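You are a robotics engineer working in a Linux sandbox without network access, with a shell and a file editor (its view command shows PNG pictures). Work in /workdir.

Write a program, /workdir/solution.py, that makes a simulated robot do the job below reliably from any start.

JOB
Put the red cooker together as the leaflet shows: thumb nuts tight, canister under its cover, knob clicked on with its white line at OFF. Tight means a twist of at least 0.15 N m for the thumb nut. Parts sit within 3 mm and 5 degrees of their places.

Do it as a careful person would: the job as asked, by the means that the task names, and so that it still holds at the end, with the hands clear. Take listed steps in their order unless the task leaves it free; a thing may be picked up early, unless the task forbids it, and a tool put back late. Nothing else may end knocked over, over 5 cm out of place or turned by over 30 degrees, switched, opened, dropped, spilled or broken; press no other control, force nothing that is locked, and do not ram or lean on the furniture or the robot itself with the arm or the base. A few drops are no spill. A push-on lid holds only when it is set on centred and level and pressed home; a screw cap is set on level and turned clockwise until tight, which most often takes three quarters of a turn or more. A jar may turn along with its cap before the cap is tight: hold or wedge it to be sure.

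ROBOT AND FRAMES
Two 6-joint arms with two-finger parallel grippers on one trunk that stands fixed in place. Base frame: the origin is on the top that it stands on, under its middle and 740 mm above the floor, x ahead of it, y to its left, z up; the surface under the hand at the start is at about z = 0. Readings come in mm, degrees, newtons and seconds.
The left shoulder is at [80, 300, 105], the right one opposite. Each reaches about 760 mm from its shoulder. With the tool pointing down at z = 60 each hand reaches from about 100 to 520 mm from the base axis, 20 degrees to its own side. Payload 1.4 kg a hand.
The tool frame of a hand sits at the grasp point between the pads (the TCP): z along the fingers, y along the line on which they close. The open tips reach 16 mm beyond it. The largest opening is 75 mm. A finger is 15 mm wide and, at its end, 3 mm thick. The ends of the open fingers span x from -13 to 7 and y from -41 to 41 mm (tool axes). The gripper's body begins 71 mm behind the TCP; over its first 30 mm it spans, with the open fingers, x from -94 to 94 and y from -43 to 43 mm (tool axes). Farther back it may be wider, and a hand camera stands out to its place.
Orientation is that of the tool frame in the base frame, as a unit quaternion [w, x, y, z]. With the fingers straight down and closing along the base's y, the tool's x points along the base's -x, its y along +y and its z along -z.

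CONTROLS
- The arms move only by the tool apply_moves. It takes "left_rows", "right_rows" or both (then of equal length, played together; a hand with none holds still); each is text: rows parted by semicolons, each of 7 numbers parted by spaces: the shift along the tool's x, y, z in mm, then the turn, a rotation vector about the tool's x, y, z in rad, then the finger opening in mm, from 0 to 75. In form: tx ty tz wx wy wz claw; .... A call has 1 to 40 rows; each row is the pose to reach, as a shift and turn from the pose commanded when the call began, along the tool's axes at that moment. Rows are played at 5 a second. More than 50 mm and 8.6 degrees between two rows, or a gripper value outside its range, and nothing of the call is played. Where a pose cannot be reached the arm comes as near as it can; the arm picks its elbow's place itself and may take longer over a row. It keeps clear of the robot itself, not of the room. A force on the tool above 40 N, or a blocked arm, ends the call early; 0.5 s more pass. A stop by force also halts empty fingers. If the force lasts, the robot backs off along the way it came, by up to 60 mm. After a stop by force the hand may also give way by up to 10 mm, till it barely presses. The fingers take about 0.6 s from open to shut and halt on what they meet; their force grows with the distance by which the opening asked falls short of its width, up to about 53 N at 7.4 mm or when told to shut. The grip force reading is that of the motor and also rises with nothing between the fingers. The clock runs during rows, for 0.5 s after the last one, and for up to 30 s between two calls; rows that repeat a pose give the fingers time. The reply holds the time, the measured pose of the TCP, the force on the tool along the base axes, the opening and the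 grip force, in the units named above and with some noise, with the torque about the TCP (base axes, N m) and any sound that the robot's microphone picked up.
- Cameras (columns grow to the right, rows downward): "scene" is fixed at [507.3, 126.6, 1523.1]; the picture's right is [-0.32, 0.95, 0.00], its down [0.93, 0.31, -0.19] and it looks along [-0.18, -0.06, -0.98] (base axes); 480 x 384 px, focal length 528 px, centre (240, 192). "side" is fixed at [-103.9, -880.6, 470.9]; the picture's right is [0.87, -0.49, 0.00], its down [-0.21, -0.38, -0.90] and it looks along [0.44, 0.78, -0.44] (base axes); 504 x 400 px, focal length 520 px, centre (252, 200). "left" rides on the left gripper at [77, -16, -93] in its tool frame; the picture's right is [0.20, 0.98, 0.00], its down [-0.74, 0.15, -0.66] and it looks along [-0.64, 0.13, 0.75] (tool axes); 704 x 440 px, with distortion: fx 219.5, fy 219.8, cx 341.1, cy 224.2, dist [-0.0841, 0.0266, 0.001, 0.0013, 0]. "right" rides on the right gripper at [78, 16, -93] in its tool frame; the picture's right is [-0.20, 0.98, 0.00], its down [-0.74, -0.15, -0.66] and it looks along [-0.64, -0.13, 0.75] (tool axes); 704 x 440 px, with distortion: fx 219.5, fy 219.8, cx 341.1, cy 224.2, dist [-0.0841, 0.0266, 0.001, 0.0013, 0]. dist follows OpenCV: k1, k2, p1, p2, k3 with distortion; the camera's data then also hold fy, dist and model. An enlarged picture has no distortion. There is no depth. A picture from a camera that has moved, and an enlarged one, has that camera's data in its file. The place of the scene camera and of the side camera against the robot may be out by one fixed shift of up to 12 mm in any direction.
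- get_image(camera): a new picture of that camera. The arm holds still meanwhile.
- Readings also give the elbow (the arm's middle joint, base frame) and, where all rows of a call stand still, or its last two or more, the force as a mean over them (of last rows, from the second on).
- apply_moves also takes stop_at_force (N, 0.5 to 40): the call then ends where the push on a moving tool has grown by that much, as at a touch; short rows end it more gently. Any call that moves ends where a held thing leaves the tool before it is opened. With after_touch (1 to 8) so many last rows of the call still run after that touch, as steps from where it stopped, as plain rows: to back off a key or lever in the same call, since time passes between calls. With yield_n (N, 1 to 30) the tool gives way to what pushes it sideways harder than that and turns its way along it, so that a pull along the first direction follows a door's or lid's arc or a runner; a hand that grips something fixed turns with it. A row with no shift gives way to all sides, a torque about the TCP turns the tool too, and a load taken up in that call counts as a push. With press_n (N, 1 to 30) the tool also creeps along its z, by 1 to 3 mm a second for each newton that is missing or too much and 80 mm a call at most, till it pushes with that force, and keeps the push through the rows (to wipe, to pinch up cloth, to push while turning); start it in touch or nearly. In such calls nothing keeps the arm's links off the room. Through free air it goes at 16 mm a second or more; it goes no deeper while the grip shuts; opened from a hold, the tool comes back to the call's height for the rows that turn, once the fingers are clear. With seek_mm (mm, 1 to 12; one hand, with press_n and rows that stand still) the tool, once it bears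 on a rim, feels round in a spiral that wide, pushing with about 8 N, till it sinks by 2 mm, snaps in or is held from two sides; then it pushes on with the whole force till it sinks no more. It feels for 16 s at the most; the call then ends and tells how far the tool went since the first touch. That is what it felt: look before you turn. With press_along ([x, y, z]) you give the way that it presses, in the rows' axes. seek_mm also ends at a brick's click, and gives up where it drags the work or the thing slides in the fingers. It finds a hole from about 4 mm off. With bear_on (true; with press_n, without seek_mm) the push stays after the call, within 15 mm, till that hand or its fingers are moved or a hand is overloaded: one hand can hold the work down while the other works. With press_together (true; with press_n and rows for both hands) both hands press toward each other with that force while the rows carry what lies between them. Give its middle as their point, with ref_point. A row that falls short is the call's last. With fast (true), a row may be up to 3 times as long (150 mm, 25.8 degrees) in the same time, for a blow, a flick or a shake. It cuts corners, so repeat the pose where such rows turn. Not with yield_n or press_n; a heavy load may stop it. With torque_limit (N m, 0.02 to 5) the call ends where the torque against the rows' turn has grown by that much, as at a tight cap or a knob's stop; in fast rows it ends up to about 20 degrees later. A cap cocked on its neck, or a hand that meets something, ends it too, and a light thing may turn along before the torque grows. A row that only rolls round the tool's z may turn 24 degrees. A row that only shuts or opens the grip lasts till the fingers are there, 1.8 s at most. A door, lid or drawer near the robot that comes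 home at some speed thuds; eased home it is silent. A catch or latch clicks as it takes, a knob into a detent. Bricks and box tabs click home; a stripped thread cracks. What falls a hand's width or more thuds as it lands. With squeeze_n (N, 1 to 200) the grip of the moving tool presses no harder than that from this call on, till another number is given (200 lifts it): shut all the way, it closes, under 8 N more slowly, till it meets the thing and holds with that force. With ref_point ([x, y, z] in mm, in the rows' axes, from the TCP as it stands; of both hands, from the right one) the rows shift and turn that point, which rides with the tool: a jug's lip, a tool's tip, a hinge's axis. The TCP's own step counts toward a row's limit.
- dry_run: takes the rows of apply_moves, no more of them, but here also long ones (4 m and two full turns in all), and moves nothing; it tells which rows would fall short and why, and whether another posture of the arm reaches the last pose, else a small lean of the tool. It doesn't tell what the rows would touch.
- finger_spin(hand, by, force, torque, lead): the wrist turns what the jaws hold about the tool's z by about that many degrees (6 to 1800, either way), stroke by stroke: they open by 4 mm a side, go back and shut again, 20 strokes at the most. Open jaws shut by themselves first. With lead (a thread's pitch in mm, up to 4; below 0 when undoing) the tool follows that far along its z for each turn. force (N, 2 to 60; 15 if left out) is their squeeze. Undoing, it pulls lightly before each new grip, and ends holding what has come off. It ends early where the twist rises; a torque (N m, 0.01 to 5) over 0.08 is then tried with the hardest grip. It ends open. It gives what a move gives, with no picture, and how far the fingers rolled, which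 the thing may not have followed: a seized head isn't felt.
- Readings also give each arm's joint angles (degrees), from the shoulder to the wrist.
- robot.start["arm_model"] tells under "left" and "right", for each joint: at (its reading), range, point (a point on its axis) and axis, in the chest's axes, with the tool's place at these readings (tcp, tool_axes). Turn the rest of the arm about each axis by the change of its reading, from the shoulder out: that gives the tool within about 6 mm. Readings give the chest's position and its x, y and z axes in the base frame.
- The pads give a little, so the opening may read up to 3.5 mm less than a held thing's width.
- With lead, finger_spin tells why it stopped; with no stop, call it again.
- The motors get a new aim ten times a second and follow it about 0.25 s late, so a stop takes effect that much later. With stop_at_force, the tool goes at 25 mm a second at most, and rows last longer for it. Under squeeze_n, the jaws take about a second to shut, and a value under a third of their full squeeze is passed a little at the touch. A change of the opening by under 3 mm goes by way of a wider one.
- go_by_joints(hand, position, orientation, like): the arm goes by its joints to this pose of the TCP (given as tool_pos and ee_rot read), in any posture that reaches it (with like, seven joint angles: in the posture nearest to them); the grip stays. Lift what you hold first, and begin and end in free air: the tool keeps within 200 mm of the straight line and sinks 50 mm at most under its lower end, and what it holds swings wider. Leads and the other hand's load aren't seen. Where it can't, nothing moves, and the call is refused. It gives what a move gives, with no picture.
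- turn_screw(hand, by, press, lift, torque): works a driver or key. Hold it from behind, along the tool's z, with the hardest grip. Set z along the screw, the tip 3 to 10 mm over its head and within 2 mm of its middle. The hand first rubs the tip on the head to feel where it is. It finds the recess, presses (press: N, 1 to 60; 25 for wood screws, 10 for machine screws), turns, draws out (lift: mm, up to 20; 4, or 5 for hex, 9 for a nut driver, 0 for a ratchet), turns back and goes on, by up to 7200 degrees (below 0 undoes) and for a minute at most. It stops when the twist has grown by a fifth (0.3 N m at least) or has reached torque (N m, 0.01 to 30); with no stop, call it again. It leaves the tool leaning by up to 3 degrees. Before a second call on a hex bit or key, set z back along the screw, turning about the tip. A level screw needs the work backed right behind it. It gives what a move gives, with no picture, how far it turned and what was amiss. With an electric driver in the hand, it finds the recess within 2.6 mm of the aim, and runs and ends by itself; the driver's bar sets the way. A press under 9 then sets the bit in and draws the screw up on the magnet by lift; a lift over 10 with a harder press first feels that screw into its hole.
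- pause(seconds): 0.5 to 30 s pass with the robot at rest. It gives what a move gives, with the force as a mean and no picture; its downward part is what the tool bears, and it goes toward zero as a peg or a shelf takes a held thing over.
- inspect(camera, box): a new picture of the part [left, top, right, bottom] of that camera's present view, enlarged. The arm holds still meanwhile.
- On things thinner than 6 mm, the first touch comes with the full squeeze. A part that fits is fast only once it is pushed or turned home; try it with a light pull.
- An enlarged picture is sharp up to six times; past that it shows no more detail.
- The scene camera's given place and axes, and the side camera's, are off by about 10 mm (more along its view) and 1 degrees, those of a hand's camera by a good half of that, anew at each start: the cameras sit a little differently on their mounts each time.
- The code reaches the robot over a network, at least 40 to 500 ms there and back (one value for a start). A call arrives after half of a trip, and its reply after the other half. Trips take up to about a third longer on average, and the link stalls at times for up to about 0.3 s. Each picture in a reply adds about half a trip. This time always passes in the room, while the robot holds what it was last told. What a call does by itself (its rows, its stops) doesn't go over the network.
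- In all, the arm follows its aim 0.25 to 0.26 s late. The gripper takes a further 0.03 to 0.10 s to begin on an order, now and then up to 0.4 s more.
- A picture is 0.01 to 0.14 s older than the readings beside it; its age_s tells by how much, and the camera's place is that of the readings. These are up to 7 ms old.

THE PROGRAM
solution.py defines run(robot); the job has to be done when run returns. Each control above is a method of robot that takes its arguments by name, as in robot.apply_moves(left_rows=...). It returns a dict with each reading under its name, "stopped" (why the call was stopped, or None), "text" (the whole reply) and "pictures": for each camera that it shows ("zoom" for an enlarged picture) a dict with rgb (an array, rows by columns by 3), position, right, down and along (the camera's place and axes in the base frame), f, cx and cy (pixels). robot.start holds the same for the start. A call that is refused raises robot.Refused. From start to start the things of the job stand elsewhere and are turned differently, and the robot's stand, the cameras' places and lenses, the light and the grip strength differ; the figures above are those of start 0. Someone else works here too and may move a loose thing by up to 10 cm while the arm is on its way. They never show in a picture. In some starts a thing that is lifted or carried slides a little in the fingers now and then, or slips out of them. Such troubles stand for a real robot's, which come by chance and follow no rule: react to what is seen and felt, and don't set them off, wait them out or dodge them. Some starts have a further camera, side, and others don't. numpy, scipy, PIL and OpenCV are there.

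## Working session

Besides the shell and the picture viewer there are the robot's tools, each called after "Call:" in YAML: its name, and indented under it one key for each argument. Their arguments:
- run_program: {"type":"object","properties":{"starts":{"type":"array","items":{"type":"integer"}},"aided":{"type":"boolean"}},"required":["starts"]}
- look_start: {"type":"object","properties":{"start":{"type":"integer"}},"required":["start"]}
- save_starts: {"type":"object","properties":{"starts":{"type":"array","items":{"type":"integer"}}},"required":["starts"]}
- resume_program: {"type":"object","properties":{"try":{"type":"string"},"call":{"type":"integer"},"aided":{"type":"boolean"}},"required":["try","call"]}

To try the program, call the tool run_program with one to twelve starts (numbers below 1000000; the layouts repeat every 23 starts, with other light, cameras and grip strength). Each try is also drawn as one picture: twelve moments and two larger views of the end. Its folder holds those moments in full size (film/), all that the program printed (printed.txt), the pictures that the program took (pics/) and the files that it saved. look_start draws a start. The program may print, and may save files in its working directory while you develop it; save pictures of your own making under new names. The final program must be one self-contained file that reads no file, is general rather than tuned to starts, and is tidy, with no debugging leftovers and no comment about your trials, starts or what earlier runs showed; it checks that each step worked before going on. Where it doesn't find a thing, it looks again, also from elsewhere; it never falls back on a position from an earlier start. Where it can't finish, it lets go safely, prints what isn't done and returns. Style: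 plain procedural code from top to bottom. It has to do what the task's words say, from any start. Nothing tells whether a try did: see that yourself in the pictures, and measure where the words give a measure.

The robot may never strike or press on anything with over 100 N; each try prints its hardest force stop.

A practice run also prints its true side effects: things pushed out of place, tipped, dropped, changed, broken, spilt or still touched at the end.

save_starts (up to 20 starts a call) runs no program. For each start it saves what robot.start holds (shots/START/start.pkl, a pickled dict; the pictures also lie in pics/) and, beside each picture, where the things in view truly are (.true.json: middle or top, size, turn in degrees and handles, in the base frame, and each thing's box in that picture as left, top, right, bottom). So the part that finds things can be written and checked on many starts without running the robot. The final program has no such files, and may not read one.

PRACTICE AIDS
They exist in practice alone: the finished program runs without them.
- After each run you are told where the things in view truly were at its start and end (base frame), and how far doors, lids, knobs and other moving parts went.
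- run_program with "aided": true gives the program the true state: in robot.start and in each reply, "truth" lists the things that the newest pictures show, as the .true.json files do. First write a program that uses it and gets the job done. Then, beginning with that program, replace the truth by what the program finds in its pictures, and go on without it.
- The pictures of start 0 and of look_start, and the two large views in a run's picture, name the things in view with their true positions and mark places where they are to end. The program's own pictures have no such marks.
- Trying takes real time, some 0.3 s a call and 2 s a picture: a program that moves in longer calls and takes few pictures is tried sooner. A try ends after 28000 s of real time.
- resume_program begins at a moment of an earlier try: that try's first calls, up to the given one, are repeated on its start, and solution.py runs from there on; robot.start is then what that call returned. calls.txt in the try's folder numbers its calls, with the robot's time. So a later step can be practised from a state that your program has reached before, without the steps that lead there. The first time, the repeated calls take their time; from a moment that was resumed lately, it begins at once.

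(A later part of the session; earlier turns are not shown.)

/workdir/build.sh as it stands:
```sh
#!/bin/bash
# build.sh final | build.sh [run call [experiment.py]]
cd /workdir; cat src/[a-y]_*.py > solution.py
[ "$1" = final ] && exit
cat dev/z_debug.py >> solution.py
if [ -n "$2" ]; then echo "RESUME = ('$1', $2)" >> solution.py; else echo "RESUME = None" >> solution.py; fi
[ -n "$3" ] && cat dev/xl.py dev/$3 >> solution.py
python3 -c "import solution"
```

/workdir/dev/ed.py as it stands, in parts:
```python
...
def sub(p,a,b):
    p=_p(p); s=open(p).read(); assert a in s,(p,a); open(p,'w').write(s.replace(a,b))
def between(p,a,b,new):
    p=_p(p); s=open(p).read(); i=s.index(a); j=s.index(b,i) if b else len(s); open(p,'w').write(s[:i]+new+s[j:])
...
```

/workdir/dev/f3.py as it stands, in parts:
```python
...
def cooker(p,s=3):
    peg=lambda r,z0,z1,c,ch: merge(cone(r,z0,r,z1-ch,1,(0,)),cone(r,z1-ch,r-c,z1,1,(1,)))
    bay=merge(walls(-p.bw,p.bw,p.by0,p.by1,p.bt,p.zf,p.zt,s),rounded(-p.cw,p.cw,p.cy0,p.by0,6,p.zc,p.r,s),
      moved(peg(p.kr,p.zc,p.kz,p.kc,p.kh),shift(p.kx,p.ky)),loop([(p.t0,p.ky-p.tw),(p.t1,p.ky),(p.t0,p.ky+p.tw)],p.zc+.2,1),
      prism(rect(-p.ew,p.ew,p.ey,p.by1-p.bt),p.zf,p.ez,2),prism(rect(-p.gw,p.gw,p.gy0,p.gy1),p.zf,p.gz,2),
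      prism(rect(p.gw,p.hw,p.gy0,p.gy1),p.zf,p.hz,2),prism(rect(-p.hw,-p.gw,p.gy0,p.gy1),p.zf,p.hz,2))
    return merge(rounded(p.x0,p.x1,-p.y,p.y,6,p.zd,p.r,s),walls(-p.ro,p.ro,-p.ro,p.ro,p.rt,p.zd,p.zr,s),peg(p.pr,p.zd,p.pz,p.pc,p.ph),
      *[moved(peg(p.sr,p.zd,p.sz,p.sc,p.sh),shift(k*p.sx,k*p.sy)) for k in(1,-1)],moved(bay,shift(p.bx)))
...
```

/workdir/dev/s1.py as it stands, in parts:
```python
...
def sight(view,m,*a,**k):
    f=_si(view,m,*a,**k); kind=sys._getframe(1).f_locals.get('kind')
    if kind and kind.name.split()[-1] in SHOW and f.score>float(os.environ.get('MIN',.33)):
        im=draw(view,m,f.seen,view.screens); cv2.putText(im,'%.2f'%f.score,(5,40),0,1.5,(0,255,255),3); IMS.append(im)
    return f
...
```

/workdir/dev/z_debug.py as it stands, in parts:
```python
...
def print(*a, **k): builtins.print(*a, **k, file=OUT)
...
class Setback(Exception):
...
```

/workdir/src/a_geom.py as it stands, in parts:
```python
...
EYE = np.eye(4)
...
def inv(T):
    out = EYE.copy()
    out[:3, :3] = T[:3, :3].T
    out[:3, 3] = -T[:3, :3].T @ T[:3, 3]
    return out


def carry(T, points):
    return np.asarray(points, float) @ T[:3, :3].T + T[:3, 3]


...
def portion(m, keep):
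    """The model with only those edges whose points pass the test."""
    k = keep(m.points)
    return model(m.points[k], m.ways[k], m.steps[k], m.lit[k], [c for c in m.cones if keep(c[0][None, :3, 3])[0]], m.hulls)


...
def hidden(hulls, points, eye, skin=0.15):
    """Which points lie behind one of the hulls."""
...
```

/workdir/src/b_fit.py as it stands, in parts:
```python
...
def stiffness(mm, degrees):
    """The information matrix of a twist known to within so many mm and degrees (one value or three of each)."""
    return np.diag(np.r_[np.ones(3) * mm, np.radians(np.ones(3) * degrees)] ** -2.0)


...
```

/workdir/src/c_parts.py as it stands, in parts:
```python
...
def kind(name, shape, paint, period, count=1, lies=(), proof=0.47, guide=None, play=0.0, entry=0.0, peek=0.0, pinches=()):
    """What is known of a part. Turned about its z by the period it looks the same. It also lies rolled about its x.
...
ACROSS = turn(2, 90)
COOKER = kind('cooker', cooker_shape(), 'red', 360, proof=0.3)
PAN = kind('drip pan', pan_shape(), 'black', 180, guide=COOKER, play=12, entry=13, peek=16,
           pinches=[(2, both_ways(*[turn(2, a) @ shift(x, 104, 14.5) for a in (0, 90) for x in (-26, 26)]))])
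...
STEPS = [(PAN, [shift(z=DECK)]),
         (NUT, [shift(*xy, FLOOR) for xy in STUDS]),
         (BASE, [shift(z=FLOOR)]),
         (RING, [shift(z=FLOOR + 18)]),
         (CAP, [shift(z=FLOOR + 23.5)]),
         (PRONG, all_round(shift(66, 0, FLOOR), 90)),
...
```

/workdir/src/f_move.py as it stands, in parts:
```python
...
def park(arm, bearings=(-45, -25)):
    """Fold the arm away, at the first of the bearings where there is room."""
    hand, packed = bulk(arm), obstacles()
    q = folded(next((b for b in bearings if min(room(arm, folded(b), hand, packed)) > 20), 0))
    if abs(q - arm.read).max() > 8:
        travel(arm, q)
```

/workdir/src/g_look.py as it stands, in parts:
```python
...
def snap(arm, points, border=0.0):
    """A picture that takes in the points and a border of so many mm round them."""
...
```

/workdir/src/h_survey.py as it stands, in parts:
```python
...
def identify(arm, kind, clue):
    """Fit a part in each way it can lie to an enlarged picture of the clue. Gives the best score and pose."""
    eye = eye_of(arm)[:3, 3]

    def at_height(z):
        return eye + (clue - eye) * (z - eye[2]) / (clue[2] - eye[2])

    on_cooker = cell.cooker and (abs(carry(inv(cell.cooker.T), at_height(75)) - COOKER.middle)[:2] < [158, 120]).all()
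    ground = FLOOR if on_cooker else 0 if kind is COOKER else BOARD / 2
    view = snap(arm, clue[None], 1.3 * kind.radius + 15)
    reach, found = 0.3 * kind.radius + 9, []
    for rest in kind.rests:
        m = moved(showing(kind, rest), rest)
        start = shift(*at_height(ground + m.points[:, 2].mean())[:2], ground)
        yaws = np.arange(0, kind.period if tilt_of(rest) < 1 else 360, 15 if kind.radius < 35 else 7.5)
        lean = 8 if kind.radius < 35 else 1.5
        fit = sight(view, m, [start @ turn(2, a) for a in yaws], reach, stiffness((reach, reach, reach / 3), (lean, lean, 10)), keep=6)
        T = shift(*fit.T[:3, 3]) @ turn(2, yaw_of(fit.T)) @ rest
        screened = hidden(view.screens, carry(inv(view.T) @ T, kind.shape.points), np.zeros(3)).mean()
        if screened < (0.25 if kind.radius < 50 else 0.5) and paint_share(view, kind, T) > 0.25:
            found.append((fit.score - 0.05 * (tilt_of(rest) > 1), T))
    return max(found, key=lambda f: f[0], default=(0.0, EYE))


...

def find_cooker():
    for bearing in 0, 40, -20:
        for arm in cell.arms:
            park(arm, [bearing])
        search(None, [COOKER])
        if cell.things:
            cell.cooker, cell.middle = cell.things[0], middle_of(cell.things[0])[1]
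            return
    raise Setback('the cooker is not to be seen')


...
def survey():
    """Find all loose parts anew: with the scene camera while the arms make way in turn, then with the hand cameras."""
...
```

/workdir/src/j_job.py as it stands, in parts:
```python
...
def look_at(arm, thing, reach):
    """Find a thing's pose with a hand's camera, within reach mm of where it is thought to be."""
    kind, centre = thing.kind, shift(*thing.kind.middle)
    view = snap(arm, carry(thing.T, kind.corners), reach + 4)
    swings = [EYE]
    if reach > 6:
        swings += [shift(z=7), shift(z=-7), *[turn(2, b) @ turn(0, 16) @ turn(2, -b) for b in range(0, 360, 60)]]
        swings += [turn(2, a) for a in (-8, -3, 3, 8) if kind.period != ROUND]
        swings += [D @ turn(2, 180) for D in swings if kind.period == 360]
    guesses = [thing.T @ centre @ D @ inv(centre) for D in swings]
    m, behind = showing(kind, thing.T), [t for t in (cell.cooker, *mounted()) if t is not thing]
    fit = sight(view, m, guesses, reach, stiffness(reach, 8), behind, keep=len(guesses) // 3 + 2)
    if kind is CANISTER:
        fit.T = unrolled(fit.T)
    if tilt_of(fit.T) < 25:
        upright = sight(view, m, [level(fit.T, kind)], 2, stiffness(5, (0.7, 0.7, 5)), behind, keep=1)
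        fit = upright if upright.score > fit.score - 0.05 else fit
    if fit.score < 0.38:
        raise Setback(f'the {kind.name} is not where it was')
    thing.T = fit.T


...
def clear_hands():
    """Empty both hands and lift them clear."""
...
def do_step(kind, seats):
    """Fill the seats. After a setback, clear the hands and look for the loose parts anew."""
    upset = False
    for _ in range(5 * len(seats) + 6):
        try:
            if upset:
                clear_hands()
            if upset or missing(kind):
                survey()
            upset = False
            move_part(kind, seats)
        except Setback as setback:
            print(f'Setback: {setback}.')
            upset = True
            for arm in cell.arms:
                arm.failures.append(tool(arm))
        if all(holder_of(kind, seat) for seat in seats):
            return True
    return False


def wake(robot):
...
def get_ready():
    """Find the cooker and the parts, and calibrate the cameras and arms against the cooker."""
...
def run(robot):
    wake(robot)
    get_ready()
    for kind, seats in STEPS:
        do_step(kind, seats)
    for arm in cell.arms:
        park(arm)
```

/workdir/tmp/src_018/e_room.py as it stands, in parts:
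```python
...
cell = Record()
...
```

```bash
cd /workdir && cat src/g_look.py dev/z_debug.py dev/s1.py dev/dv.py dev/ed.py dev/ov.py
```

```text
# ---------------------------------------------------------------- looking

def eye_of(arm):
    """The true pose of a hand's camera or, with no arm, of the scene camera."""
    return tool(arm) @ arm.mount if arm else cell.scene


def eye_for(view):
    """Where a picture was taken from, by what is known now."""
    return pose_at(view.arm, view.read) @ view.arm.mount if view.arm else cell.scene


def picture_of(arm, box):
    """An enlarged picture, with the camera's true pose and with the pieces of the robot that screen its view."""
    reply = cell.robot.inspect(camera=arm.name if arm else 'scene', box=[int(v) for v in box])
    view = make_view(reply['pictures']['zoom'])
    if arm:
        arm.read = view.read = joints_for(arm.side, view.T @ inv(arm.given_mount))
        view.screens = hulls_at(finger_hulls(finger_gap(arm)), inv(arm.mount))
    else:
        limbs = [balls for a in cell.arms for balls in body_at(a, a.read, hand_balls(a.side, a.gap))]
        view.screens = hulls_at(merge(*map(wrapped, limbs)), inv(cell.scene))
    view.arm, view.T = arm, eye_of(arm)
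    return view


def snap(arm, points, border=0.0):
    """A picture that takes in the points and a border of so many mm round them."""
    lens = cell.lenses[arm.name if arm else 'scene']
    size = np.array(lens['rgb'].shape[1::-1])
    seen = carry(inv(eye_of(arm)), points)
    rays = np.concatenate([(seen[:, :2] + b) / np.maximum(seen[:, 2:], 20) for b in (border, -border)])
    rays = np.clip(rays, [-1.7, -1.1], [1.7, 0.55 if arm else 1.1])
    k1, k2 = lens.get('dist', np.zeros(2))[:2]
    square = (rays ** 2).sum(1, keepdims=True)
    pixels = np.clip([lens['cx'], lens['cy']] + lens['f'] * rays * (1 + k1 * square + k2 * square ** 2), 0, size)
    half = size / 2 * max((np.ptp(pixels, axis=0) / size).max(), 0.2)
    middle = np.clip((pixels.min(0) + pixels.max(0)) / 2, half, size - half)
    return picture_of(arm, np.r_[middle - half, middle + half])


def blockers_in(view, things=()):
    hulls = list(view.screens)
    for thing in things:
        held = view.arm and view.arm.held is thing
        hulls += hulls_at(thing.kind.shape, inv(view.arm.mount) @ view.arm.grip if held else inv(view.T) @ thing.T, 1.0)
    return hulls


def sight(view, m, guesses, reach, trust, behind=(), keep=5):
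    """Fit a model within reach mm of any of the guesses. Gives its best pose, how well that matches, and how firmly."""
    blockers = blockers_in(view, behind)
    guesses = [inv(view.T) @ T for T in guesses]
    pixels = min(reach * view.f / max(carry(guesses[0], m.points.mean(0))[2], 100), 130)
    starts = [(score, T, guess) for guess in guesses for score, T in slide(view, m, guess, pixels, blockers, 2)]
    starts = sorted(starts, key=lambda start: -start[0])[:keep] + [(0, guesses[0], guesses[0])]
    fits = []
    for _, T, guess in starts:
        T, firmness = refine(view, m, T, (14, 9, 5, 3, 2) if pixels > 20 else (7, 4, 3, 2), blockers, guess, trust)
        fits.append(Record(score=match(view, m, T, blockers), T=view.T @ T, seen=T, firmness=firmness))
    return max(fits, key=lambda fit: fit.score)


def showing(kind, T):
    """A part's model at rest. An upright prong has its foot hidden in a socket."""
    socketed = kind is PRONG and tilt_of(T) < 38
    return portion(kind.shape, lambda points: points[:, 2] > PRONG.entry) if socketed else kind.shape


def mounted():
    return [thing for thing in cell.things if thing.place is not None]


def loose(kind):
    return [thing for thing in cell.things if thing.kind is kind and thing.place is None]


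def holder_of(kind, seat):
    return next((thing for thing in mounted() if thing.kind is kind and norm((thing.place - seat)[:3, 3]) < 20), None)


def assembly():
    return merge(COOKER.shape, *[moved(thing.kind.shape, thing.place) for thing in mounted()])


def set_cooker(T):
    cell.cooker.T = T
    for thing in mounted():
        thing.T = T @ thing.place


# ---------------------------------------------------------------- calibration

def find_fingers(arm):
    """Work out where the camera sits on the hand from how it sees the fingers."""
    m = finger_edges(finger_gap(arm))
    view = snap(arm, carry(tool(arm), m.points), 12)
    view.screens = []
    guesses = [view.T @ shift(z=depth) @ inv(arm.mount) for depth in range(-18, 19, 3)]
    return sight(view, m, guesses, 14, stiffness(6, 0.4), keep=8)


def weigh(fit, mm, degrees):
    """The square root of a fit's information matrix, allowing for a further error of so many mm and degrees."""
    spread = np.linalg.inv(fit.firmness + stiffness(50, 10)) + np.linalg.inv(stiffness(mm, degrees))
    return np.linalg.cholesky(np.linalg.inv(spread)).T


def adjust(sightings):
    """Find the cooker's pose, the arms' errors and the cameras' poses that agree best with the sightings."""
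    first = cell.cooker.T
    spread = np.r_[100, 100, 20, 12, 12, 20, [0.02] * 3, np.tile(np.repeat([0.8, 3, 4, 0.4, 0.004], 3), 2)]
    roots = [weigh(fit, 1, 0.3) if view.arm else weigh(fit, (2, 2, 6), (3, 3, 0.3)) for view, fit in sightings]

    def misses(x, weights):
        v = x * spread
        set_cooker(shift(*first[:2, 3] + v[:2]) @ turn(2, yaw_of(first) + v[2]))
        cell.scene = cell.given_scene @ from_twist(v[3:9])
        for arm, own in zip(cell.arms, (v[9:24], v[24:])):
            arm.offsets, arm.mount = own[:6], from_twist(own[9:]) @ arm.seen_mount
            arm.drift = own[6:9] + (links(arm.side, READY)[-1] - links(arm.side, READY + arm.offsets)[-1])[:3, 3]
        return np.concatenate([x] + [weight * root @ to_twist(inv(eye_for(view) @ fit.seen) @ cell.cooker.T)
                                     for (view, fit), root, weight in zip(sightings, roots, weights)])

    x, even = np.zeros(len(spread)), np.ones(len(sightings))
    weights = even
    for _ in range(4):
        x = least_squares(misses, x, method='lm', ftol=1e-3, args=(weights,)).x
        weights = 1 / np.hypot(1, norm(misses(x, even)[len(x):].reshape(-1, 6)) / 4)


def lookouts(arm, points, count):
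    """Postures, as unlike each other as can be, from which a hand's camera sees most of the points."""
    random = np.random.default_rng(0)
    packed, hand, screen = obstacles(), bulk(arm), hulls_at(finger_hulls(75), inv(arm.mount))
    x, y = points.mean(0)[:2] - [60, 300 * arm.side]
    bearing = -arm.side * np.degrees(np.arctan2(y, x))
    found = []
    for q in random.uniform([bearing - 25, -25, 35, 45, 70, -100], [bearing + 25, 55, 115, 83, 110, 100], (4000, 6)):
        T = pose_at(arm, q)
        if 150 < T[2, 3] < 260 and T[2, 2] < -0.6:
            seen = carry(inv(T @ arm.mount), points)
            inside = (abs(seen[:, 0]) < 1.2 * seen[:, 2]) & (abs(seen[:, 1] + 0.25 * seen[:, 2]) < 0.7 * seen[:, 2])
            share = np.mean(inside & ~hidden(screen, seen, np.zeros(3)))
            if share > 0.3 and leeway(q).min() > 3 and min(np.subtract(room(arm, q, hand, packed), [50, 20])) > 0:
                found.append((share - norm(seen).mean() / 1500, q))
    found = np.array([q for _, q in sorted(found, key=lambda f: -f[0])[:8 * count]])
    chosen = list(found[:1])
    while 0 < len(chosen) < min(count, len(found)):
        chosen.append(found[norm((found[:, None] - chosen) * [1, 1, 1, 1, 2, 0.4]).min(1).argmax()])
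    return chosen


def calibrate_mount(arm):
    """Look at the fingers against several backgrounds until two views agree."""
    fits = []
    for q in lookouts(arm, carry(cell.cooker.T, COOKER.shape.points[::10]), 5):
        travel(arm, q, 40)
        fits.append(find_fingers(arm))
        best = max(fits, key=lambda fit: fit.score)
        if sum(norm(fit.seen[:3, 3] - best.seen[:3, 3]) < 1.2 for fit in fits) > 1:
            break
    arm.mount = arm.seen_mount = inv(best.seen)


def calibrate(arm, sightings):
    """Learn the arm's errors from views of the cooker, searching less widely as the views come to agree."""
    calibrate_mount(arm)
    views = []
    for q in lookouts(arm, carry(cell.cooker.T, COOKER.shape.points[::10]), 7):
        travel(arm, q, 40)
        ask('pause', seconds=0.5)
        views.append(snap(arm, carry(cell.cooker.T, COOKER.corners), 30))
    random, centre = np.random.default_rng(0), shift(*COOKER.middle)
    fits, doubt = [Record(score=0.0)] * len(views), 1.0
    for _ in range(7):
        for k, view in enumerate(views):
            view.T = eye_for(view)
            swings = random.normal(0, doubt, (int(50 * doubt), 6)) * [15, 15, 12, 0.05, 0.05, 0.05]
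            guesses = [cell.cooker.T @ centre @ from_twist(v) @ inv(centre) for v in (np.zeros(6), *swings)]
            fit = sight(view, COOKER.shape, guesses, 45 * doubt, stiffness(30, 6))
            fit = sight(view, COOKER.shape, [fit.T], 4, stiffness(10, 2), keep=1)
            fits[k], view.slopes = max(fits[k], fit, key=lambda f: f.score), {}
        least = max(0.42, (0.7 + 0.2 * doubt) * max(fit.score for fit in fits))
        good = [(view, fit) for view, fit in zip(views, fits) if fit.score > least]
        adjust(sightings + good)
        doubt *= 0.35 if len(good) > 1 else 1
        if doubt < 0.1:
            return sightings + good
    raise Setback(f'the {arm.name} hand camera does not make out the cooker')


# ================= dev harness
import pickle, os, io, time, json, traceback, glob
np.set_printoptions(precision=2, suppress=True, linewidth=200)
KN = {'red cooker': COOKER, 'drip pan': PAN, 'thumb nut': NUT, 'burner base': BASE, 'flame ring': RING, 'burner cap': CAP, 'pot prong': PRONG,
      'control knob': KNOB, 'blue gas canister': CANISTER, 'canister cover': COVER}
KINDS_ = {k.name: k for k in KN.values()}
DEV = Record(log=[], n=0, truth=[], t0=time.time(), ck={}, overlay=True, quiet=False)
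def tpose(t):
    k = KN[t['name']]; x, y, z = t['centre']
    if k is COOKER: return shift(x, y) @ turn(2, t['yaw']) @ shift(-46.3)
    return shift(x, y, z) @ turn(2, t['yaw']) @ shift(*-k.middle)
class Pk(pickle.Pickler):
    def persistent_id(self, o):
        if isinstance(o, Record) and hasattr(o, 'paint') and KINDS_.get(o.name) is o: return o.name
        if isinstance(o, Spy): return 'robot'
class Upk(pickle.Unpickler):
    def persistent_load(self, i): return KINDS_.get(i)
import builtins
OUT = io.StringIO()
def print(*a, **k): builtins.print(*a, **k, file=OUT)
def say(*a): print('[%d]' % DEV.n, *a)
class Spy:
    def __init__(s, r): s.r = r; s.start = r.start; s.Refused = r.Refused; s.keep('start', {}, r.start)
    def keep(s, name, kw, r):
        d = {k: v for k, v in r.items() if k != 'pictures'}
        d['pictures'] = {c: {k: v for k, v in p.items() if k != 'rgb'} for c, p in r.get('pictures', {}).items()}
        if r.get('truth'):
            DEV.truth = r['truth']
        DEV.log.append((DEV.n, name, kw, d, [(a.aim.copy(), a.sag.copy()) for a in getattr(cell, 'arms', [])]))
        if name != 'start':
            odd = [l for l in r.get('text', '').split('\n') if l and not l.startswith(('time_s', 'left_', 'right_', 'chest', 'left joints', 'right joints'))]
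            if (odd or r.get('stopped')) and name != 'inspect': say('!!', name, r.get('stopped'), ' / '.join(odd)[:300])
    def __getattr__(s, name):
        def f(**kw):
            DEV.n += 1
            try: r = getattr(s.r, name)(**kw)
            except s.Refused as e:
                say('REFUSED', name, e); DEV.log.append((DEV.n, name, kw, dict(refused=str(e)), [])); raise
            s.keep(name, kw, r); return r
        return f
def tw(T): return to_twist(T) * [1, 1, 1, 57.3, 57.3, 57.3]
_sight = sight
def sight(view, m, guesses, reach, trust, behind=(), keep=5):
    fit = _sight(view, m, guesses, reach, trust, behind, keep)
    who = traceback.extract_stack()[-2].name
    if not DEV.quiet: say('  %s %.2f d' % (who, fit.score), fit.T[:3, 3] - guesses[0][:3, 3], 'a', tw(inv(guesses[0]) @ fit.T)[3:], 'sd', np.sqrt(np.diag(np.linalg.inv(fit.firmness + trust)))[:3])
    DEV.log.append((DEV.n, 'fit', who, dict(score=fit.score, px=visible_edges(view, m, fit.seen, blockers_in(view, behind)).pixels.astype(np.float32)), []))
    return fit
def traced(name):
    f = globals()[name]
    def g(*a, **k):
        if name == 'plan_step':
            b = io.BytesIO(); Pk(b).dump(vars(cell)); open('ck%04d.pkl' % DEV.n, 'wb').write(b.getvalue())
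        r = f(*a, **k)
        if name == 'plan_step' and r.cost < 1e9:
            say('PLAN %s %s cost %.1f' % (a[0].name, r.arm.name, r.cost), 'from', r.start[:3, 3], 'tilt %.0f' % tilt_of(r.start), 'to', r.end[:3, 3], 'seated', r.seated, 'lean %.0f' % np.degrees(np.arcsin(-r.grip[2, 0])), 'w', r.width, 't=%.0f cpu=%.0f' % (time.time() - DEV.t0, time.process_time()))
        if name == 'adjust': say('adjust', cell.cooker.T[:2, 3], '%.1f' % yaw_of(cell.cooker.T), *[np.r_[x.offsets, x.drift].round(1) for x in cell.arms], tw(inv(cell.given_scene) @ cell.scene))
        if name == 'set_gap' and not DEV.quiet: say('  gap', a[1], '->', finger_gap(a[0]), cell.reply[a[0].name + '_grasp_force'])
        if name == 'sink': say('  sink left %.1f' % r, cell.reply[a[0].name + '_force'], (tool(a[0]) - a[1])[:2, 3])
        if name == 'swoop': say('  swoop', tw(inv(a[1]) @ tool(a[0])))
        if name == 'off_seat': say('  off_seat', r, tw(inv(cell.cooker.T @ a[2]) @ a[1]), [(t['centre'], t['yaw'], t['tilt']) for t in DEV.truth if KN.get(t['name']) is a[0] and norm(t['centre'] - a[1][:3, 3]) < 40])
        if name == 'stroke_range': say('  strokes', r)
        if name == 'twist_on' and DEV.ck.get('tw') != DEV.n: DEV.ck['tw'] = DEV.n; print('%.2f' % r, end=' ')
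        if name in ('insert', 'set_down'):
            say('TRUE', [(t['centre'], t['yaw'], t['tilt'], {k: v for k, v in t.items() if k not in ('name', 'centre', 'yaw', 'tilt', 'size', 'foot_top_z')}) for t in DEV.truth if KN.get(t['name']) is a[0].thing.kind or t['name'] == 'red cooker'])
        return r
    globals()[name] = g
for _n in ('plan_step', 'adjust', 'set_gap', 'insert', 'set_down', 'sink', 'swoop', 'off_seat', 'stroke_range', 'twist_on'): traced(_n)
_fc = follow_cooker
def follow_cooker():
    if not DEV.ck.get('mos') and not RESUME:
        DEV.ck['mos'] = 1
        for r in range(5):
            for c in range(5): cell.robot.inspect(camera='scene', box=[95 * c, 76 * r, 95 * c + 100, 76 * r + 80])
    _fc()
_search = search
def search(arm, kinds, on_cooker=False):
    n = len(cell.things); _search(arm, kinds, on_cooker)
    def err(th):
        ts = [t for t in DEV.truth if KN.get(t['name']) is th.kind]
        if not ts: return '?'
        t = min(ts, key=lambda t: norm(t['centre'] - middle_of(th)))
        return '%.0f' % norm(t['centre'] - middle_of(th)) + ('/y%.0f' % wrap(yaw_of(th.T) - t['yaw'], th.kind.period) if th.kind.period > ROUND else '') + ('/t%.0f:%.0f' % (tilt_of(th.T), t['tilt']) if max(t['tilt'], tilt_of(th.T)) > 4 else '')
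    say('SEARCH', arm and arm.name, ' '.join(t.kind.name.split()[-1] + ' ' + err(t) for t in cell.things[n:]), '| missing', [k.name for k in kinds if missing(k)])
class Setback(Exception):
    def __init__(s, text): say('SETBACK', text); super().__init__(text); DEV.ck['sb'] = DEV.ck.get('sb', 0) + 1; assert DEV.ck['sb'] < 7, 'too many setbacks'
_run = run
def run(robot):
    try:
        if RESUME:
            DEV.n = RESUME[1]
            vars(cell).update(Upk(open('/workdir/runs/%s/ck%04d.pkl' % tuple(RESUME), 'rb')).load()); cell.robot = Spy(robot)
            globals().update(wake=lambda r: None, get_ready=lambda: None)
            if 'experiment' in globals(): return experiment()
        _run(Spy(robot))
    except Exception:
        print(traceback.format_exc())
    finally:
        say('END t=%.0f cpu=%.0f' % (time.time() - DEV.t0, time.process_time()))
        open('dev.txt', 'w').write(OUT.getvalue())
        pickle.dump(DEV.log, open('log.pkl', 'wb'))
from dv import *
import time
KN = {'red cooker': COOKER, 'drip pan': PAN, 'thumb nut': NUT, 'burner base': BASE, 'flame ring': RING, 'burner cap': CAP, 'pot prong': PRONG, 'control knob': KNOB, 'blue gas canister': CANISTER, 'canister cover': COVER}
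class Fake:
    Refused=KeyError
    def __init__(s,run):
        s.p,st,s.parked=mosaic(run); s.start=dict(st,pictures={c:dict(p,rgb=np.zeros((384,480,3) if c=='scene' else (440,704,3))) for c,p in st['pictures'].items()}); s.n=0
    def inspect(s,camera,box):
        s.n+=1; p=s.p; l,t,r,b=[int(round(v*4.8)) for v in box]; k=480/(r-l); im=cv2.resize(p['rgb'][t:b,l:r],None,fx=k,fy=k,interpolation=cv2.INTER_AREA)
        if k<.7: im=np.clip(cv2.GaussianBlur(im,(0,0),.6)+np.random.default_rng(0).normal(0,2,im.shape),0,255).astype(np.uint8)
        return dict(pictures=dict(zoom=dict(p,rgb=im,f=p['f']*k,cx=(p['cx']-l)*k,cy=(p['cy']-t)*k)))
_id=identify; LOG=[]
def identify(arm,kind,clue):
    s,T=_id(arm,kind,clue); c=carry(T,kind.middle); ts=[t for t in cell.robot.start['truth'] if KN.get(t['name']) is kind]
    t=min(ts,key=lambda t:norm((t['centre']-clue)[:2]))
    LOG.append((kind,s,norm((t['centre']-clue)[:2])<kind.radius+5,norm((c-t['centre'])[:2]),0 if kind.period==ROUND else wrap(yaw_of(T)-t['yaw'],kind.period),tilt_of(T),t['tilt'],clue)); return s,T
import dv; dv.identify=identify
IMS=[]; SHOW=os.environ.get('SHOW','').split(',')
_cl=clues
def clues(rgb,shown,kind):
    c=_cl(rgb,shown,kind)
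    if 'plan:'+kind.name.split()[-1] in SHOW:
        im=cv2.resize((rgb*(.55+.45*shown[...,None])).astype(np.uint8)[...,::-1],None,fx=2,fy=2)
        for k,p in enumerate(c[:14]): i,j=plan_index(p[None]); cv2.putText(im,str(k),(int(2*j[0]),int(2*i[0])),0,.6,(0,255,0),2)
        IMS.append(im)
    return c
dv.clues=clues
_si=sight
def sight(view,m,*a,**k):
    f=_si(view,m,*a,**k); kind=sys._getframe(1).f_locals.get('kind')
    if kind and kind.name.split()[-1] in SHOW and f.score>float(os.environ.get('MIN',.33)):
        im=draw(view,m,f.seen,view.screens); cv2.putText(im,'%.2f'%f.score,(5,40),0,1.5,(0,255,255),3); IMS.append(im)
    return f
dv.sight=sight
for run in sys.argv[1:]:
    wake(Fake(run)); take_readings(cell.robot.parked); LOG.clear(); t0=time.time()
    search(None,[COOKER])
    if cell.things:
        cell.cooker=cell.things[0]; t=[t for t in cell.robot.start['truth'] if t['name']=='red cooker'][0]
        TC=shift(*t['centre'][:2])@turn(2,t['yaw'])@shift(-46.3); cell.scene=TC@inv(cell.cooker.T)@cell.scene; cell.cooker.T=TC; cell.middle=t['centre'][1]
        search(None,PARTS)
    print(run,'%.0fs'%(time.time()-t0),cell.robot.n,'MISSING',[k.name for k in PARTS if missing(k)])
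    print('   ',' '.join('%s %.2f'%(k.name.split()[-1][:4],s)+(' d%.0f'%d if d>6 and s else '')+(' y%.0f'%y if abs(y)>5 and s else '')+(' t%.0f/%.0f'%(a,b) if max(a,b)>5 else '')+';' for k,s,ok,d,y,a,b,c in LOG if ok))
    print('    false',sum(not x[2] for x in LOG),' '.join('%s %.2f %d,%d;'%(k.name.split()[-1][:4],s,*c[:2]) for k,s,ok,d,y,a,b,c in LOG if not ok and s>.33))
if IMS: mont(IMS[:12],'../tmp/a.png',int(os.environ.get('C',3)),1920//int(os.environ.get('C',3)))
import pickle,glob,sys,os
os.environ.setdefault('OPENBLAS_NUM_THREADS','1')
for _f in sorted(glob.glob('/workdir/src/[a-y]_*.py')): exec(compile(open(_f).read(),_f,'exec'))
from mont import mont
np.set_printoptions(precision=2,suppress=True,linewidth=200)
def draw(view,m,T,blockers=(),im=None,col=(0,255,0),s=2):
    if im is None: im=cv2.resize((255*(view.rgb[...,::-1]/255.)**0.7).astype(np.uint8),None,fx=s,fy=s,interpolation=cv2.INTER_CUBIC)
    e=visible_edges(view,m,T,blockers)
    for p in e.pixels: cv2.circle(im,tuple(np.round(((p+.5)*s-.5)*4).astype(int).tolist()),5,col,-1,cv2.LINE_AA,2)
    return im
def load(run): return pickle.load(open(f'/workdir/runs/{run}/log.pkl','rb'))
def truth_pose(L,name,k=0):
    t=[t for t in L[0][2]['truth'] if t['name']==name][k]
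    return shift(*t['centre'][:2],t['centre'][2]-t['size'][2]/2 if name!='red cooker' else 0)@turn(2,t['yaw'])
def zooms(L):
    out=[];last=None
    for i,(n,k,r) in enumerate(L):
        if 'left_tool_pos' in r: last=r
        if n=='inspect':
            v=make_view(r['pictures']['zoom']); v.cam=k['camera']; v.r=last; v.i=i; v.box=k['box']; out.append(v)
    return out
def toolpose(r,h):
    q=r[h+'_ee_rot']; T=shift(*r[h+'_tool_pos']); T[:3,:3]=Rotation.from_quat([*q[1:],q[0]]).as_matrix(); return T
def ortho(view,T,x0,x1,y0,y1,z,s=4,grid=10):
    X,Y=np.meshgrid(np.arange(x0,x1,1/s),np.arange(y1,y0,-1/s))
    px=project(view,carry(T,np.stack([X,Y,X*0+z],-1))).astype(np.float32)
    im=cv2.remap((255*(view.rgb[...,::-1]/255.)**0.7).astype(np.uint8),px,None,cv2.INTER_CUBIC); o=im.copy()
    for x in range(int(np.ceil(x0/grid))*grid,int(x1),grid):
        u=int((x-x0)*s); cv2.line(o,(u,0),(u,9999),(255,255,0),1)
    for y in range(int(np.ceil(y0/grid))*grid,int(y1),grid):
        v=int((y1-y)*s); cv2.line(o,(0,v),(9999,v),(255,255,0),1)
    im=cv2.addWeighted(im,.75,o,.25,0)
    for x in range(int(np.ceil(x0/grid/2))*grid*2,int(x1),grid*2): cv2.putText(im,str(x),(int((x-x0)*s)-8,12),0,.4,(0,255,255),1)
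    for y in range(int(np.ceil(y0/grid/2))*grid*2,int(y1),grid*2): cv2.putText(im,str(y),(0,int((y1-y)*s)+4),0,.4,(0,255,255),1)
    return im

def rviews(run):
    """views of a run made with the harness, by call number"""
    run=glob.glob(f'/workdir/runs/{run}')[0]; L=pickle.load(open(run+'/log.pkl','rb'))
    Z=sorted(glob.glob(run+'/pics/*zoom.png'),key=lambda s:int(s.split('/')[-1].split('_')[0])); C=[e[0] for e in L if e[1]=='inspect' and 'refused' not in e[3]]; Z=dict(zip(C,Z[-len(C):]))
    out={}; last=None
    for e in L:
        if 'left_tool_pos' in e[3]: last=e[3]
        if e[1]=='inspect' and e[0] in Z:
            v=make_view(dict(e[3]['pictures']['zoom'],rgb=cv2.imread(Z[e[0]])[...,::-1])); v.cam=e[2]['camera']; v.r=last; v.state=e[4]; v.n=e[0]; v.given=v.T; v.who=[x[2] for x in L if x[0]==e[0] and x[1]=='fit']; out[e[0]]=v
    return L,out
class Upk(pickle.Unpickler):
    def persistent_load(self,i): return next((k for k in globals().values() if isinstance(k,Record) and getattr(k,'name',0)==i and hasattr(k,'paint')),None)
def restore(run,n=None):
    run=glob.glob(f'/workdir/runs/{run}')[0]; fs=sorted(glob.glob(run+'/ck*.pkl')); fs=[f for f in fs if n is None or int(f[-8:-4])<=n] or fs[:1]
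    vars(cell).update(Upk(open(fs[-1],'rb')).load())
def dress(v):
    arm=v.arm=next((a for a in cell.arms if a.name==v.cam),None); v.screens=[]; cell.reply=v.r
    if arm:
        arm.read=v.read=joints_for(arm.side,v.given@inv(arm.given_mount)); v.screens=hulls_at(finger_hulls(finger_gap(arm)),inv(arm.mount))
    v.T=eye_of(arm); return v
def tw(T): return to_twist(T)*[1,1,1,57.3,57.3,57.3]

def mosaic(run):
    """the 25 scene tiles of a run as one view (cached)"""
    run=os.path.basename(glob.glob(f'/workdir/runs/{run}')[0]); f=f'/workdir/tmp/mos_{run}.pkl'
    if os.path.exists(f): return pickle.load(open(f,'rb'))
    L=pickle.load(open(f'/workdir/runs/{run}/log.pkl','rb')); lens=L[0][3]['pictures']['scene']
    Z=sorted(glob.glob(f'/workdir/runs/{run}/pics/*zoom.png'),key=lambda s:int(s.split('/')[-1].split('_')[0]))
    im=np.zeros((1843,2304,3),np.uint8)
    I=[e for e in L if e[1]=='inspect']; k0=[e[2]['box'] for e in I].index([0,0,100,80])
    for z,e in list(zip(Z,I))[k0:k0+25]:
        p=e[3]['pictures']['zoom']; s=4.8*lens['f']/p['f']
        M=np.array([[s,0,lens['cx']*4.8-.5-s*(p['cx']-.5)],[0,s,lens['cy']*4.8-.5-s*(p['cy']-.5)]])
        cv2.warpAffine(cv2.imread(z)[...,::-1].copy(),M,(2304,1843),im,cv2.INTER_NEAREST,cv2.BORDER_TRANSPARENT)
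    out=dict(lens,rgb=im,f=4.8*lens['f'],cx=4.8*lens['cx'],cy=4.8*lens['cy']),L[0][3],[e[3] for e in L if e[0]<I[k0][0] and 'left_tool_pos' in e[3]][-1]
    pickle.dump(out,open(f,'wb')); return out
import glob
def _p(p): return glob.glob('/workdir/src/'+p+'_*.py')[0] if len(p)==1 else p
def sub(p,a,b):
    p=_p(p); s=open(p).read(); assert a in s,(p,a); open(p,'w').write(s.replace(a,b))
def between(p,a,b,new):
    p=_p(p); s=open(p).read(); i=s.index(a); j=s.index(b,i) if b else len(s); open(p,'w').write(s[:i]+new+s[j:])
def func(new):
    """replace the top-level function that new begins with"""
    import re
    name=re.match(r'def (\w+)',new.lstrip()).group(1)
    for p in glob.glob('/workdir/src/*.py'):
        s=open(p).read(); m=re.search(r'^def '+name+r'\(.*?(?=\n\n\n\S|\n*\Z)',s,re.S|re.M)
        if m: open(p,'w').write(s[:m.start()]+new.strip()+s[m.end():]); return
    raise KeyError(name)
def drop(name):
    import re
    for p in glob.glob('/workdir/src/*.py'):
        s=open(p).read(); m=re.search(r'^def '+name+r'\(.*?(\n\n\n(?=\S)|\Z)',s,re.S|re.M)
        if m: open(p,'w').write((s[:m.start()]+s[m.end():]).rstrip()+'\n'); return
    raise KeyError(name)
import sys,pickle,cv2,glob,numpy as np
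from mont import mont
# ov.py cols width run:call,call ...
ims=[]
for spec in sys.argv[3:]:
    run,calls=spec.split(':'); run=glob.glob(f'/workdir/runs/{run}')[0]
    L=pickle.load(open(run+'/log.pkl','rb'))
    for n in calls.split(','):
        plain=n.endswith('p'); n=int(n.rstrip('p'))
        Z=sorted(glob.glob(run+'/pics/*zoom.png'),key=lambda s:int(s.split('/')[-1].split('_')[0])); C=[e[0] for e in L if e[1]=='inspect' and 'refused' not in e[3]]; Z=Z[-len(C):]; f=[z for z,c in zip(Z,C) if c==n]
        if not f: print('no',n); continue
        im=cv2.resize((255*(cv2.imread(f[0])/255.)**.7).astype(np.uint8),None,fx=2,fy=2,interpolation=cv2.INTER_CUBIC)
        fits=[e for e in L if e[0]==n and e[1]=='fit']
        last={e[2]:e for e in fits}
        for e,c in zip([] if plain else last.values(),((0,255,0),(255,255,0),(0,255,255),(255,0,255))):
            for p in e[3]['px']: cv2.circle(im,tuple(np.round(((p+.5)*2-.5)*4).astype(int).tolist()),6,c,-1,cv2.LINE_AA,2)
        cv2.putText(im,'%s:%d '%(run.split('start')[-1],n)+' '.join('%s %.2f'%(e[2],e[3]['score']) for e in last.values()),(5,34),0,1.2,(0,255,255),3); ims.append(im)
mont(ims,'/workdir/tmp/a.png',int(sys.argv[1]),int(sys.argv[2]))
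```

```bash
cd /workdir/dev && cat > /tmp/e.py <<'EOF'
from ed import *
sub('g','''def mounted():''','''def by_holes(view, T, behind=()):
    """The pan's pose, or that pose after a quarter turn if its two holes show there."""
    holes = portion(PAN.shape, lambda points: abs(points[:, :2]).min(1) > 50)
    holes = portion(holes, lambda points: abs(points[:, :2]).max(1) < 70)
    here, across = [sight(view, holes, [T @ D], 2, stiffness(1, 0.3), behind, keep=1).score for D in (EYE, ACROSS)]
    return T @ ACROSS if across > max(here + 0.1, 0.35) else T


def mounted():''')
sub('h','''        screened = hidden(''','''        if kind is PAN:
            T = T @ inv(fit.T) @ by_holes(view, fit.T)
        screened = hidden(''')
sub('j','''        raise Setback(f'the {kind.name} is not where it was')
    thing.T = fit.T
''','''        raise Setback(f'the {kind.name} is not where it was')
    thing.T = by_holes(view, fit.T, behind) if kind is PAN and reach > 6 else fit.T
''')
sub('j','''    survey()
    view = snap(None, carry(cell.cooker.T, COOKER.corners), 30)''','''    find_cooker()
    survey()
    for arm in cell.arms:
        park(arm)
    view = snap(None, carry(cell.cooker.T, COOKER.corners), 30)''')
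EOF
python3 /tmp/e.py && sed -n '/^def get_ready/,$p' ../src/j_job.py && python3 s1.py 018_start3 018_start1 018_start6 018_start0
```

```text
Traceback (most recent call last):
  File "/tmp/e.py", line 1, in <module>
    from ed import *
ModuleNotFoundError: No module named 'ed'
```

```bash
cd /workdir/dev && python3 - <<'EOF'
s=open('/tmp/e.py').read().replace("""    find_cooker()
    survey()
""","""    find_cooker()
""")
exec(s)
between('j','def run(robot):',None,'''def run(robot):
    wake(robot)
    todo = list(STEPS)
    try:
        get_ready()
        while todo and do_step(*todo[0]):
            todo.pop(0)
        if todo:
            clear_hands()
        for arm in cell.arms:
            park(arm)
    except Setback as setback:
        print(f'Stopped: {setback}.')
    print('Not fitted: ' + ', '.join(kind.name for kind, _ in todo) + '.' if todo else 'The cooker is put together.')
''')
EOF
sed -n '/^def get_ready/,$p' ../src/j_job.py && python3 s1.py 018_start3 018_start1 018_start6 018_start0
```

```text
def get_ready():
    """Find the cooker and the parts, and calibrate the cameras and arms against the cooker."""
    find_cooker()
    for arm in cell.arms:
        park(arm)
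    view = snap(None, carry(cell.cooker.T, COOKER.corners), 30)
    sightings = [(view, sight(view, COOKER.shape, [cell.cooker.T], 8, stiffness(25, 1.5)))]
    for arm in cell.arms[::-1]:
        park(other(arm))
        sightings = calibrate(arm, sightings)
    survey()


def run(robot):
    wake(robot)
    todo = list(STEPS)
    try:
        get_ready()
        while todo and do_step(*todo[0]):
            todo.pop(0)
        if todo:
            clear_hands()
        for arm in cell.arms:
            park(arm)
    except Setback as setback:
        print(f'Stopped: {setback}.')
    print('Not fitted: ' + ', '.join(kind.name for kind, _ in todo) + '.' if todo else 'The cooker is put together.')
018_start3 38s 39 MISSING ['flame ring', 'burner cap', 'control knob', 'pot prong']
    cook 0.61 d29; pan 0.71; cove 0.90; cani 0.76; nut 0.82 d12; nut 0.78 d10; pron 0.78 d9; pron 0.79 d9; pron 0.78 d7; base 0.76 t0/19;
    false 27 knob 0.36 256,-231; pron 0.49 757,-480; pron 0.47 757,-390; pron 0.37 757,-330;
018_start1 27s 28 MISSING ['thumb nut', 'pot prong', 'burner base']
    cook 0.39 d27; pan 0.68; cove 0.83 d10; cani 0.67; ring 0.92 d10; nut 0.00; cap 0.89 d9; knob 0.75 d9; pron 0.80; pron 0.77;
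    false 16 pron 0.49 700,-363; pron 0.42 718,-9;
018_start6 33s 37 MISSING ['burner cap', 'control knob', 'pot prong']
    cook 0.61; pan 0.70; cove 0.89; cani 0.75; ring 0.91; nut 0.83; nut 0.83 d8; pron 0.82 d7; pron 0.82 d6; pron 0.82; base 0.76 d6;
    false 24 knob 0.41 250,-282; knob 0.37 253,-234; knob 0.34 259,-186; pron 0.35 196,630; pron 0.47 430,633; pron 0.39 751,-480; pron 0.51 541,348;
018_start0 27s 36 MISSING ['flame ring', 'control knob', 'pot prong']
    cook 0.48 d29; pan 0.68; cove 0.79; cani 0.67; ring 0.00 t0/10; nut 0.78; nut 0.71; cap 0.78; pron 0.76; pron 0.74; base 0.69;
    false 23 pron 0.35 190,627; pron 0.34 430,624; pron 0.36 361,627;
```

```bash
cd /workdir && ./build.sh
```

```text
(no output)
```

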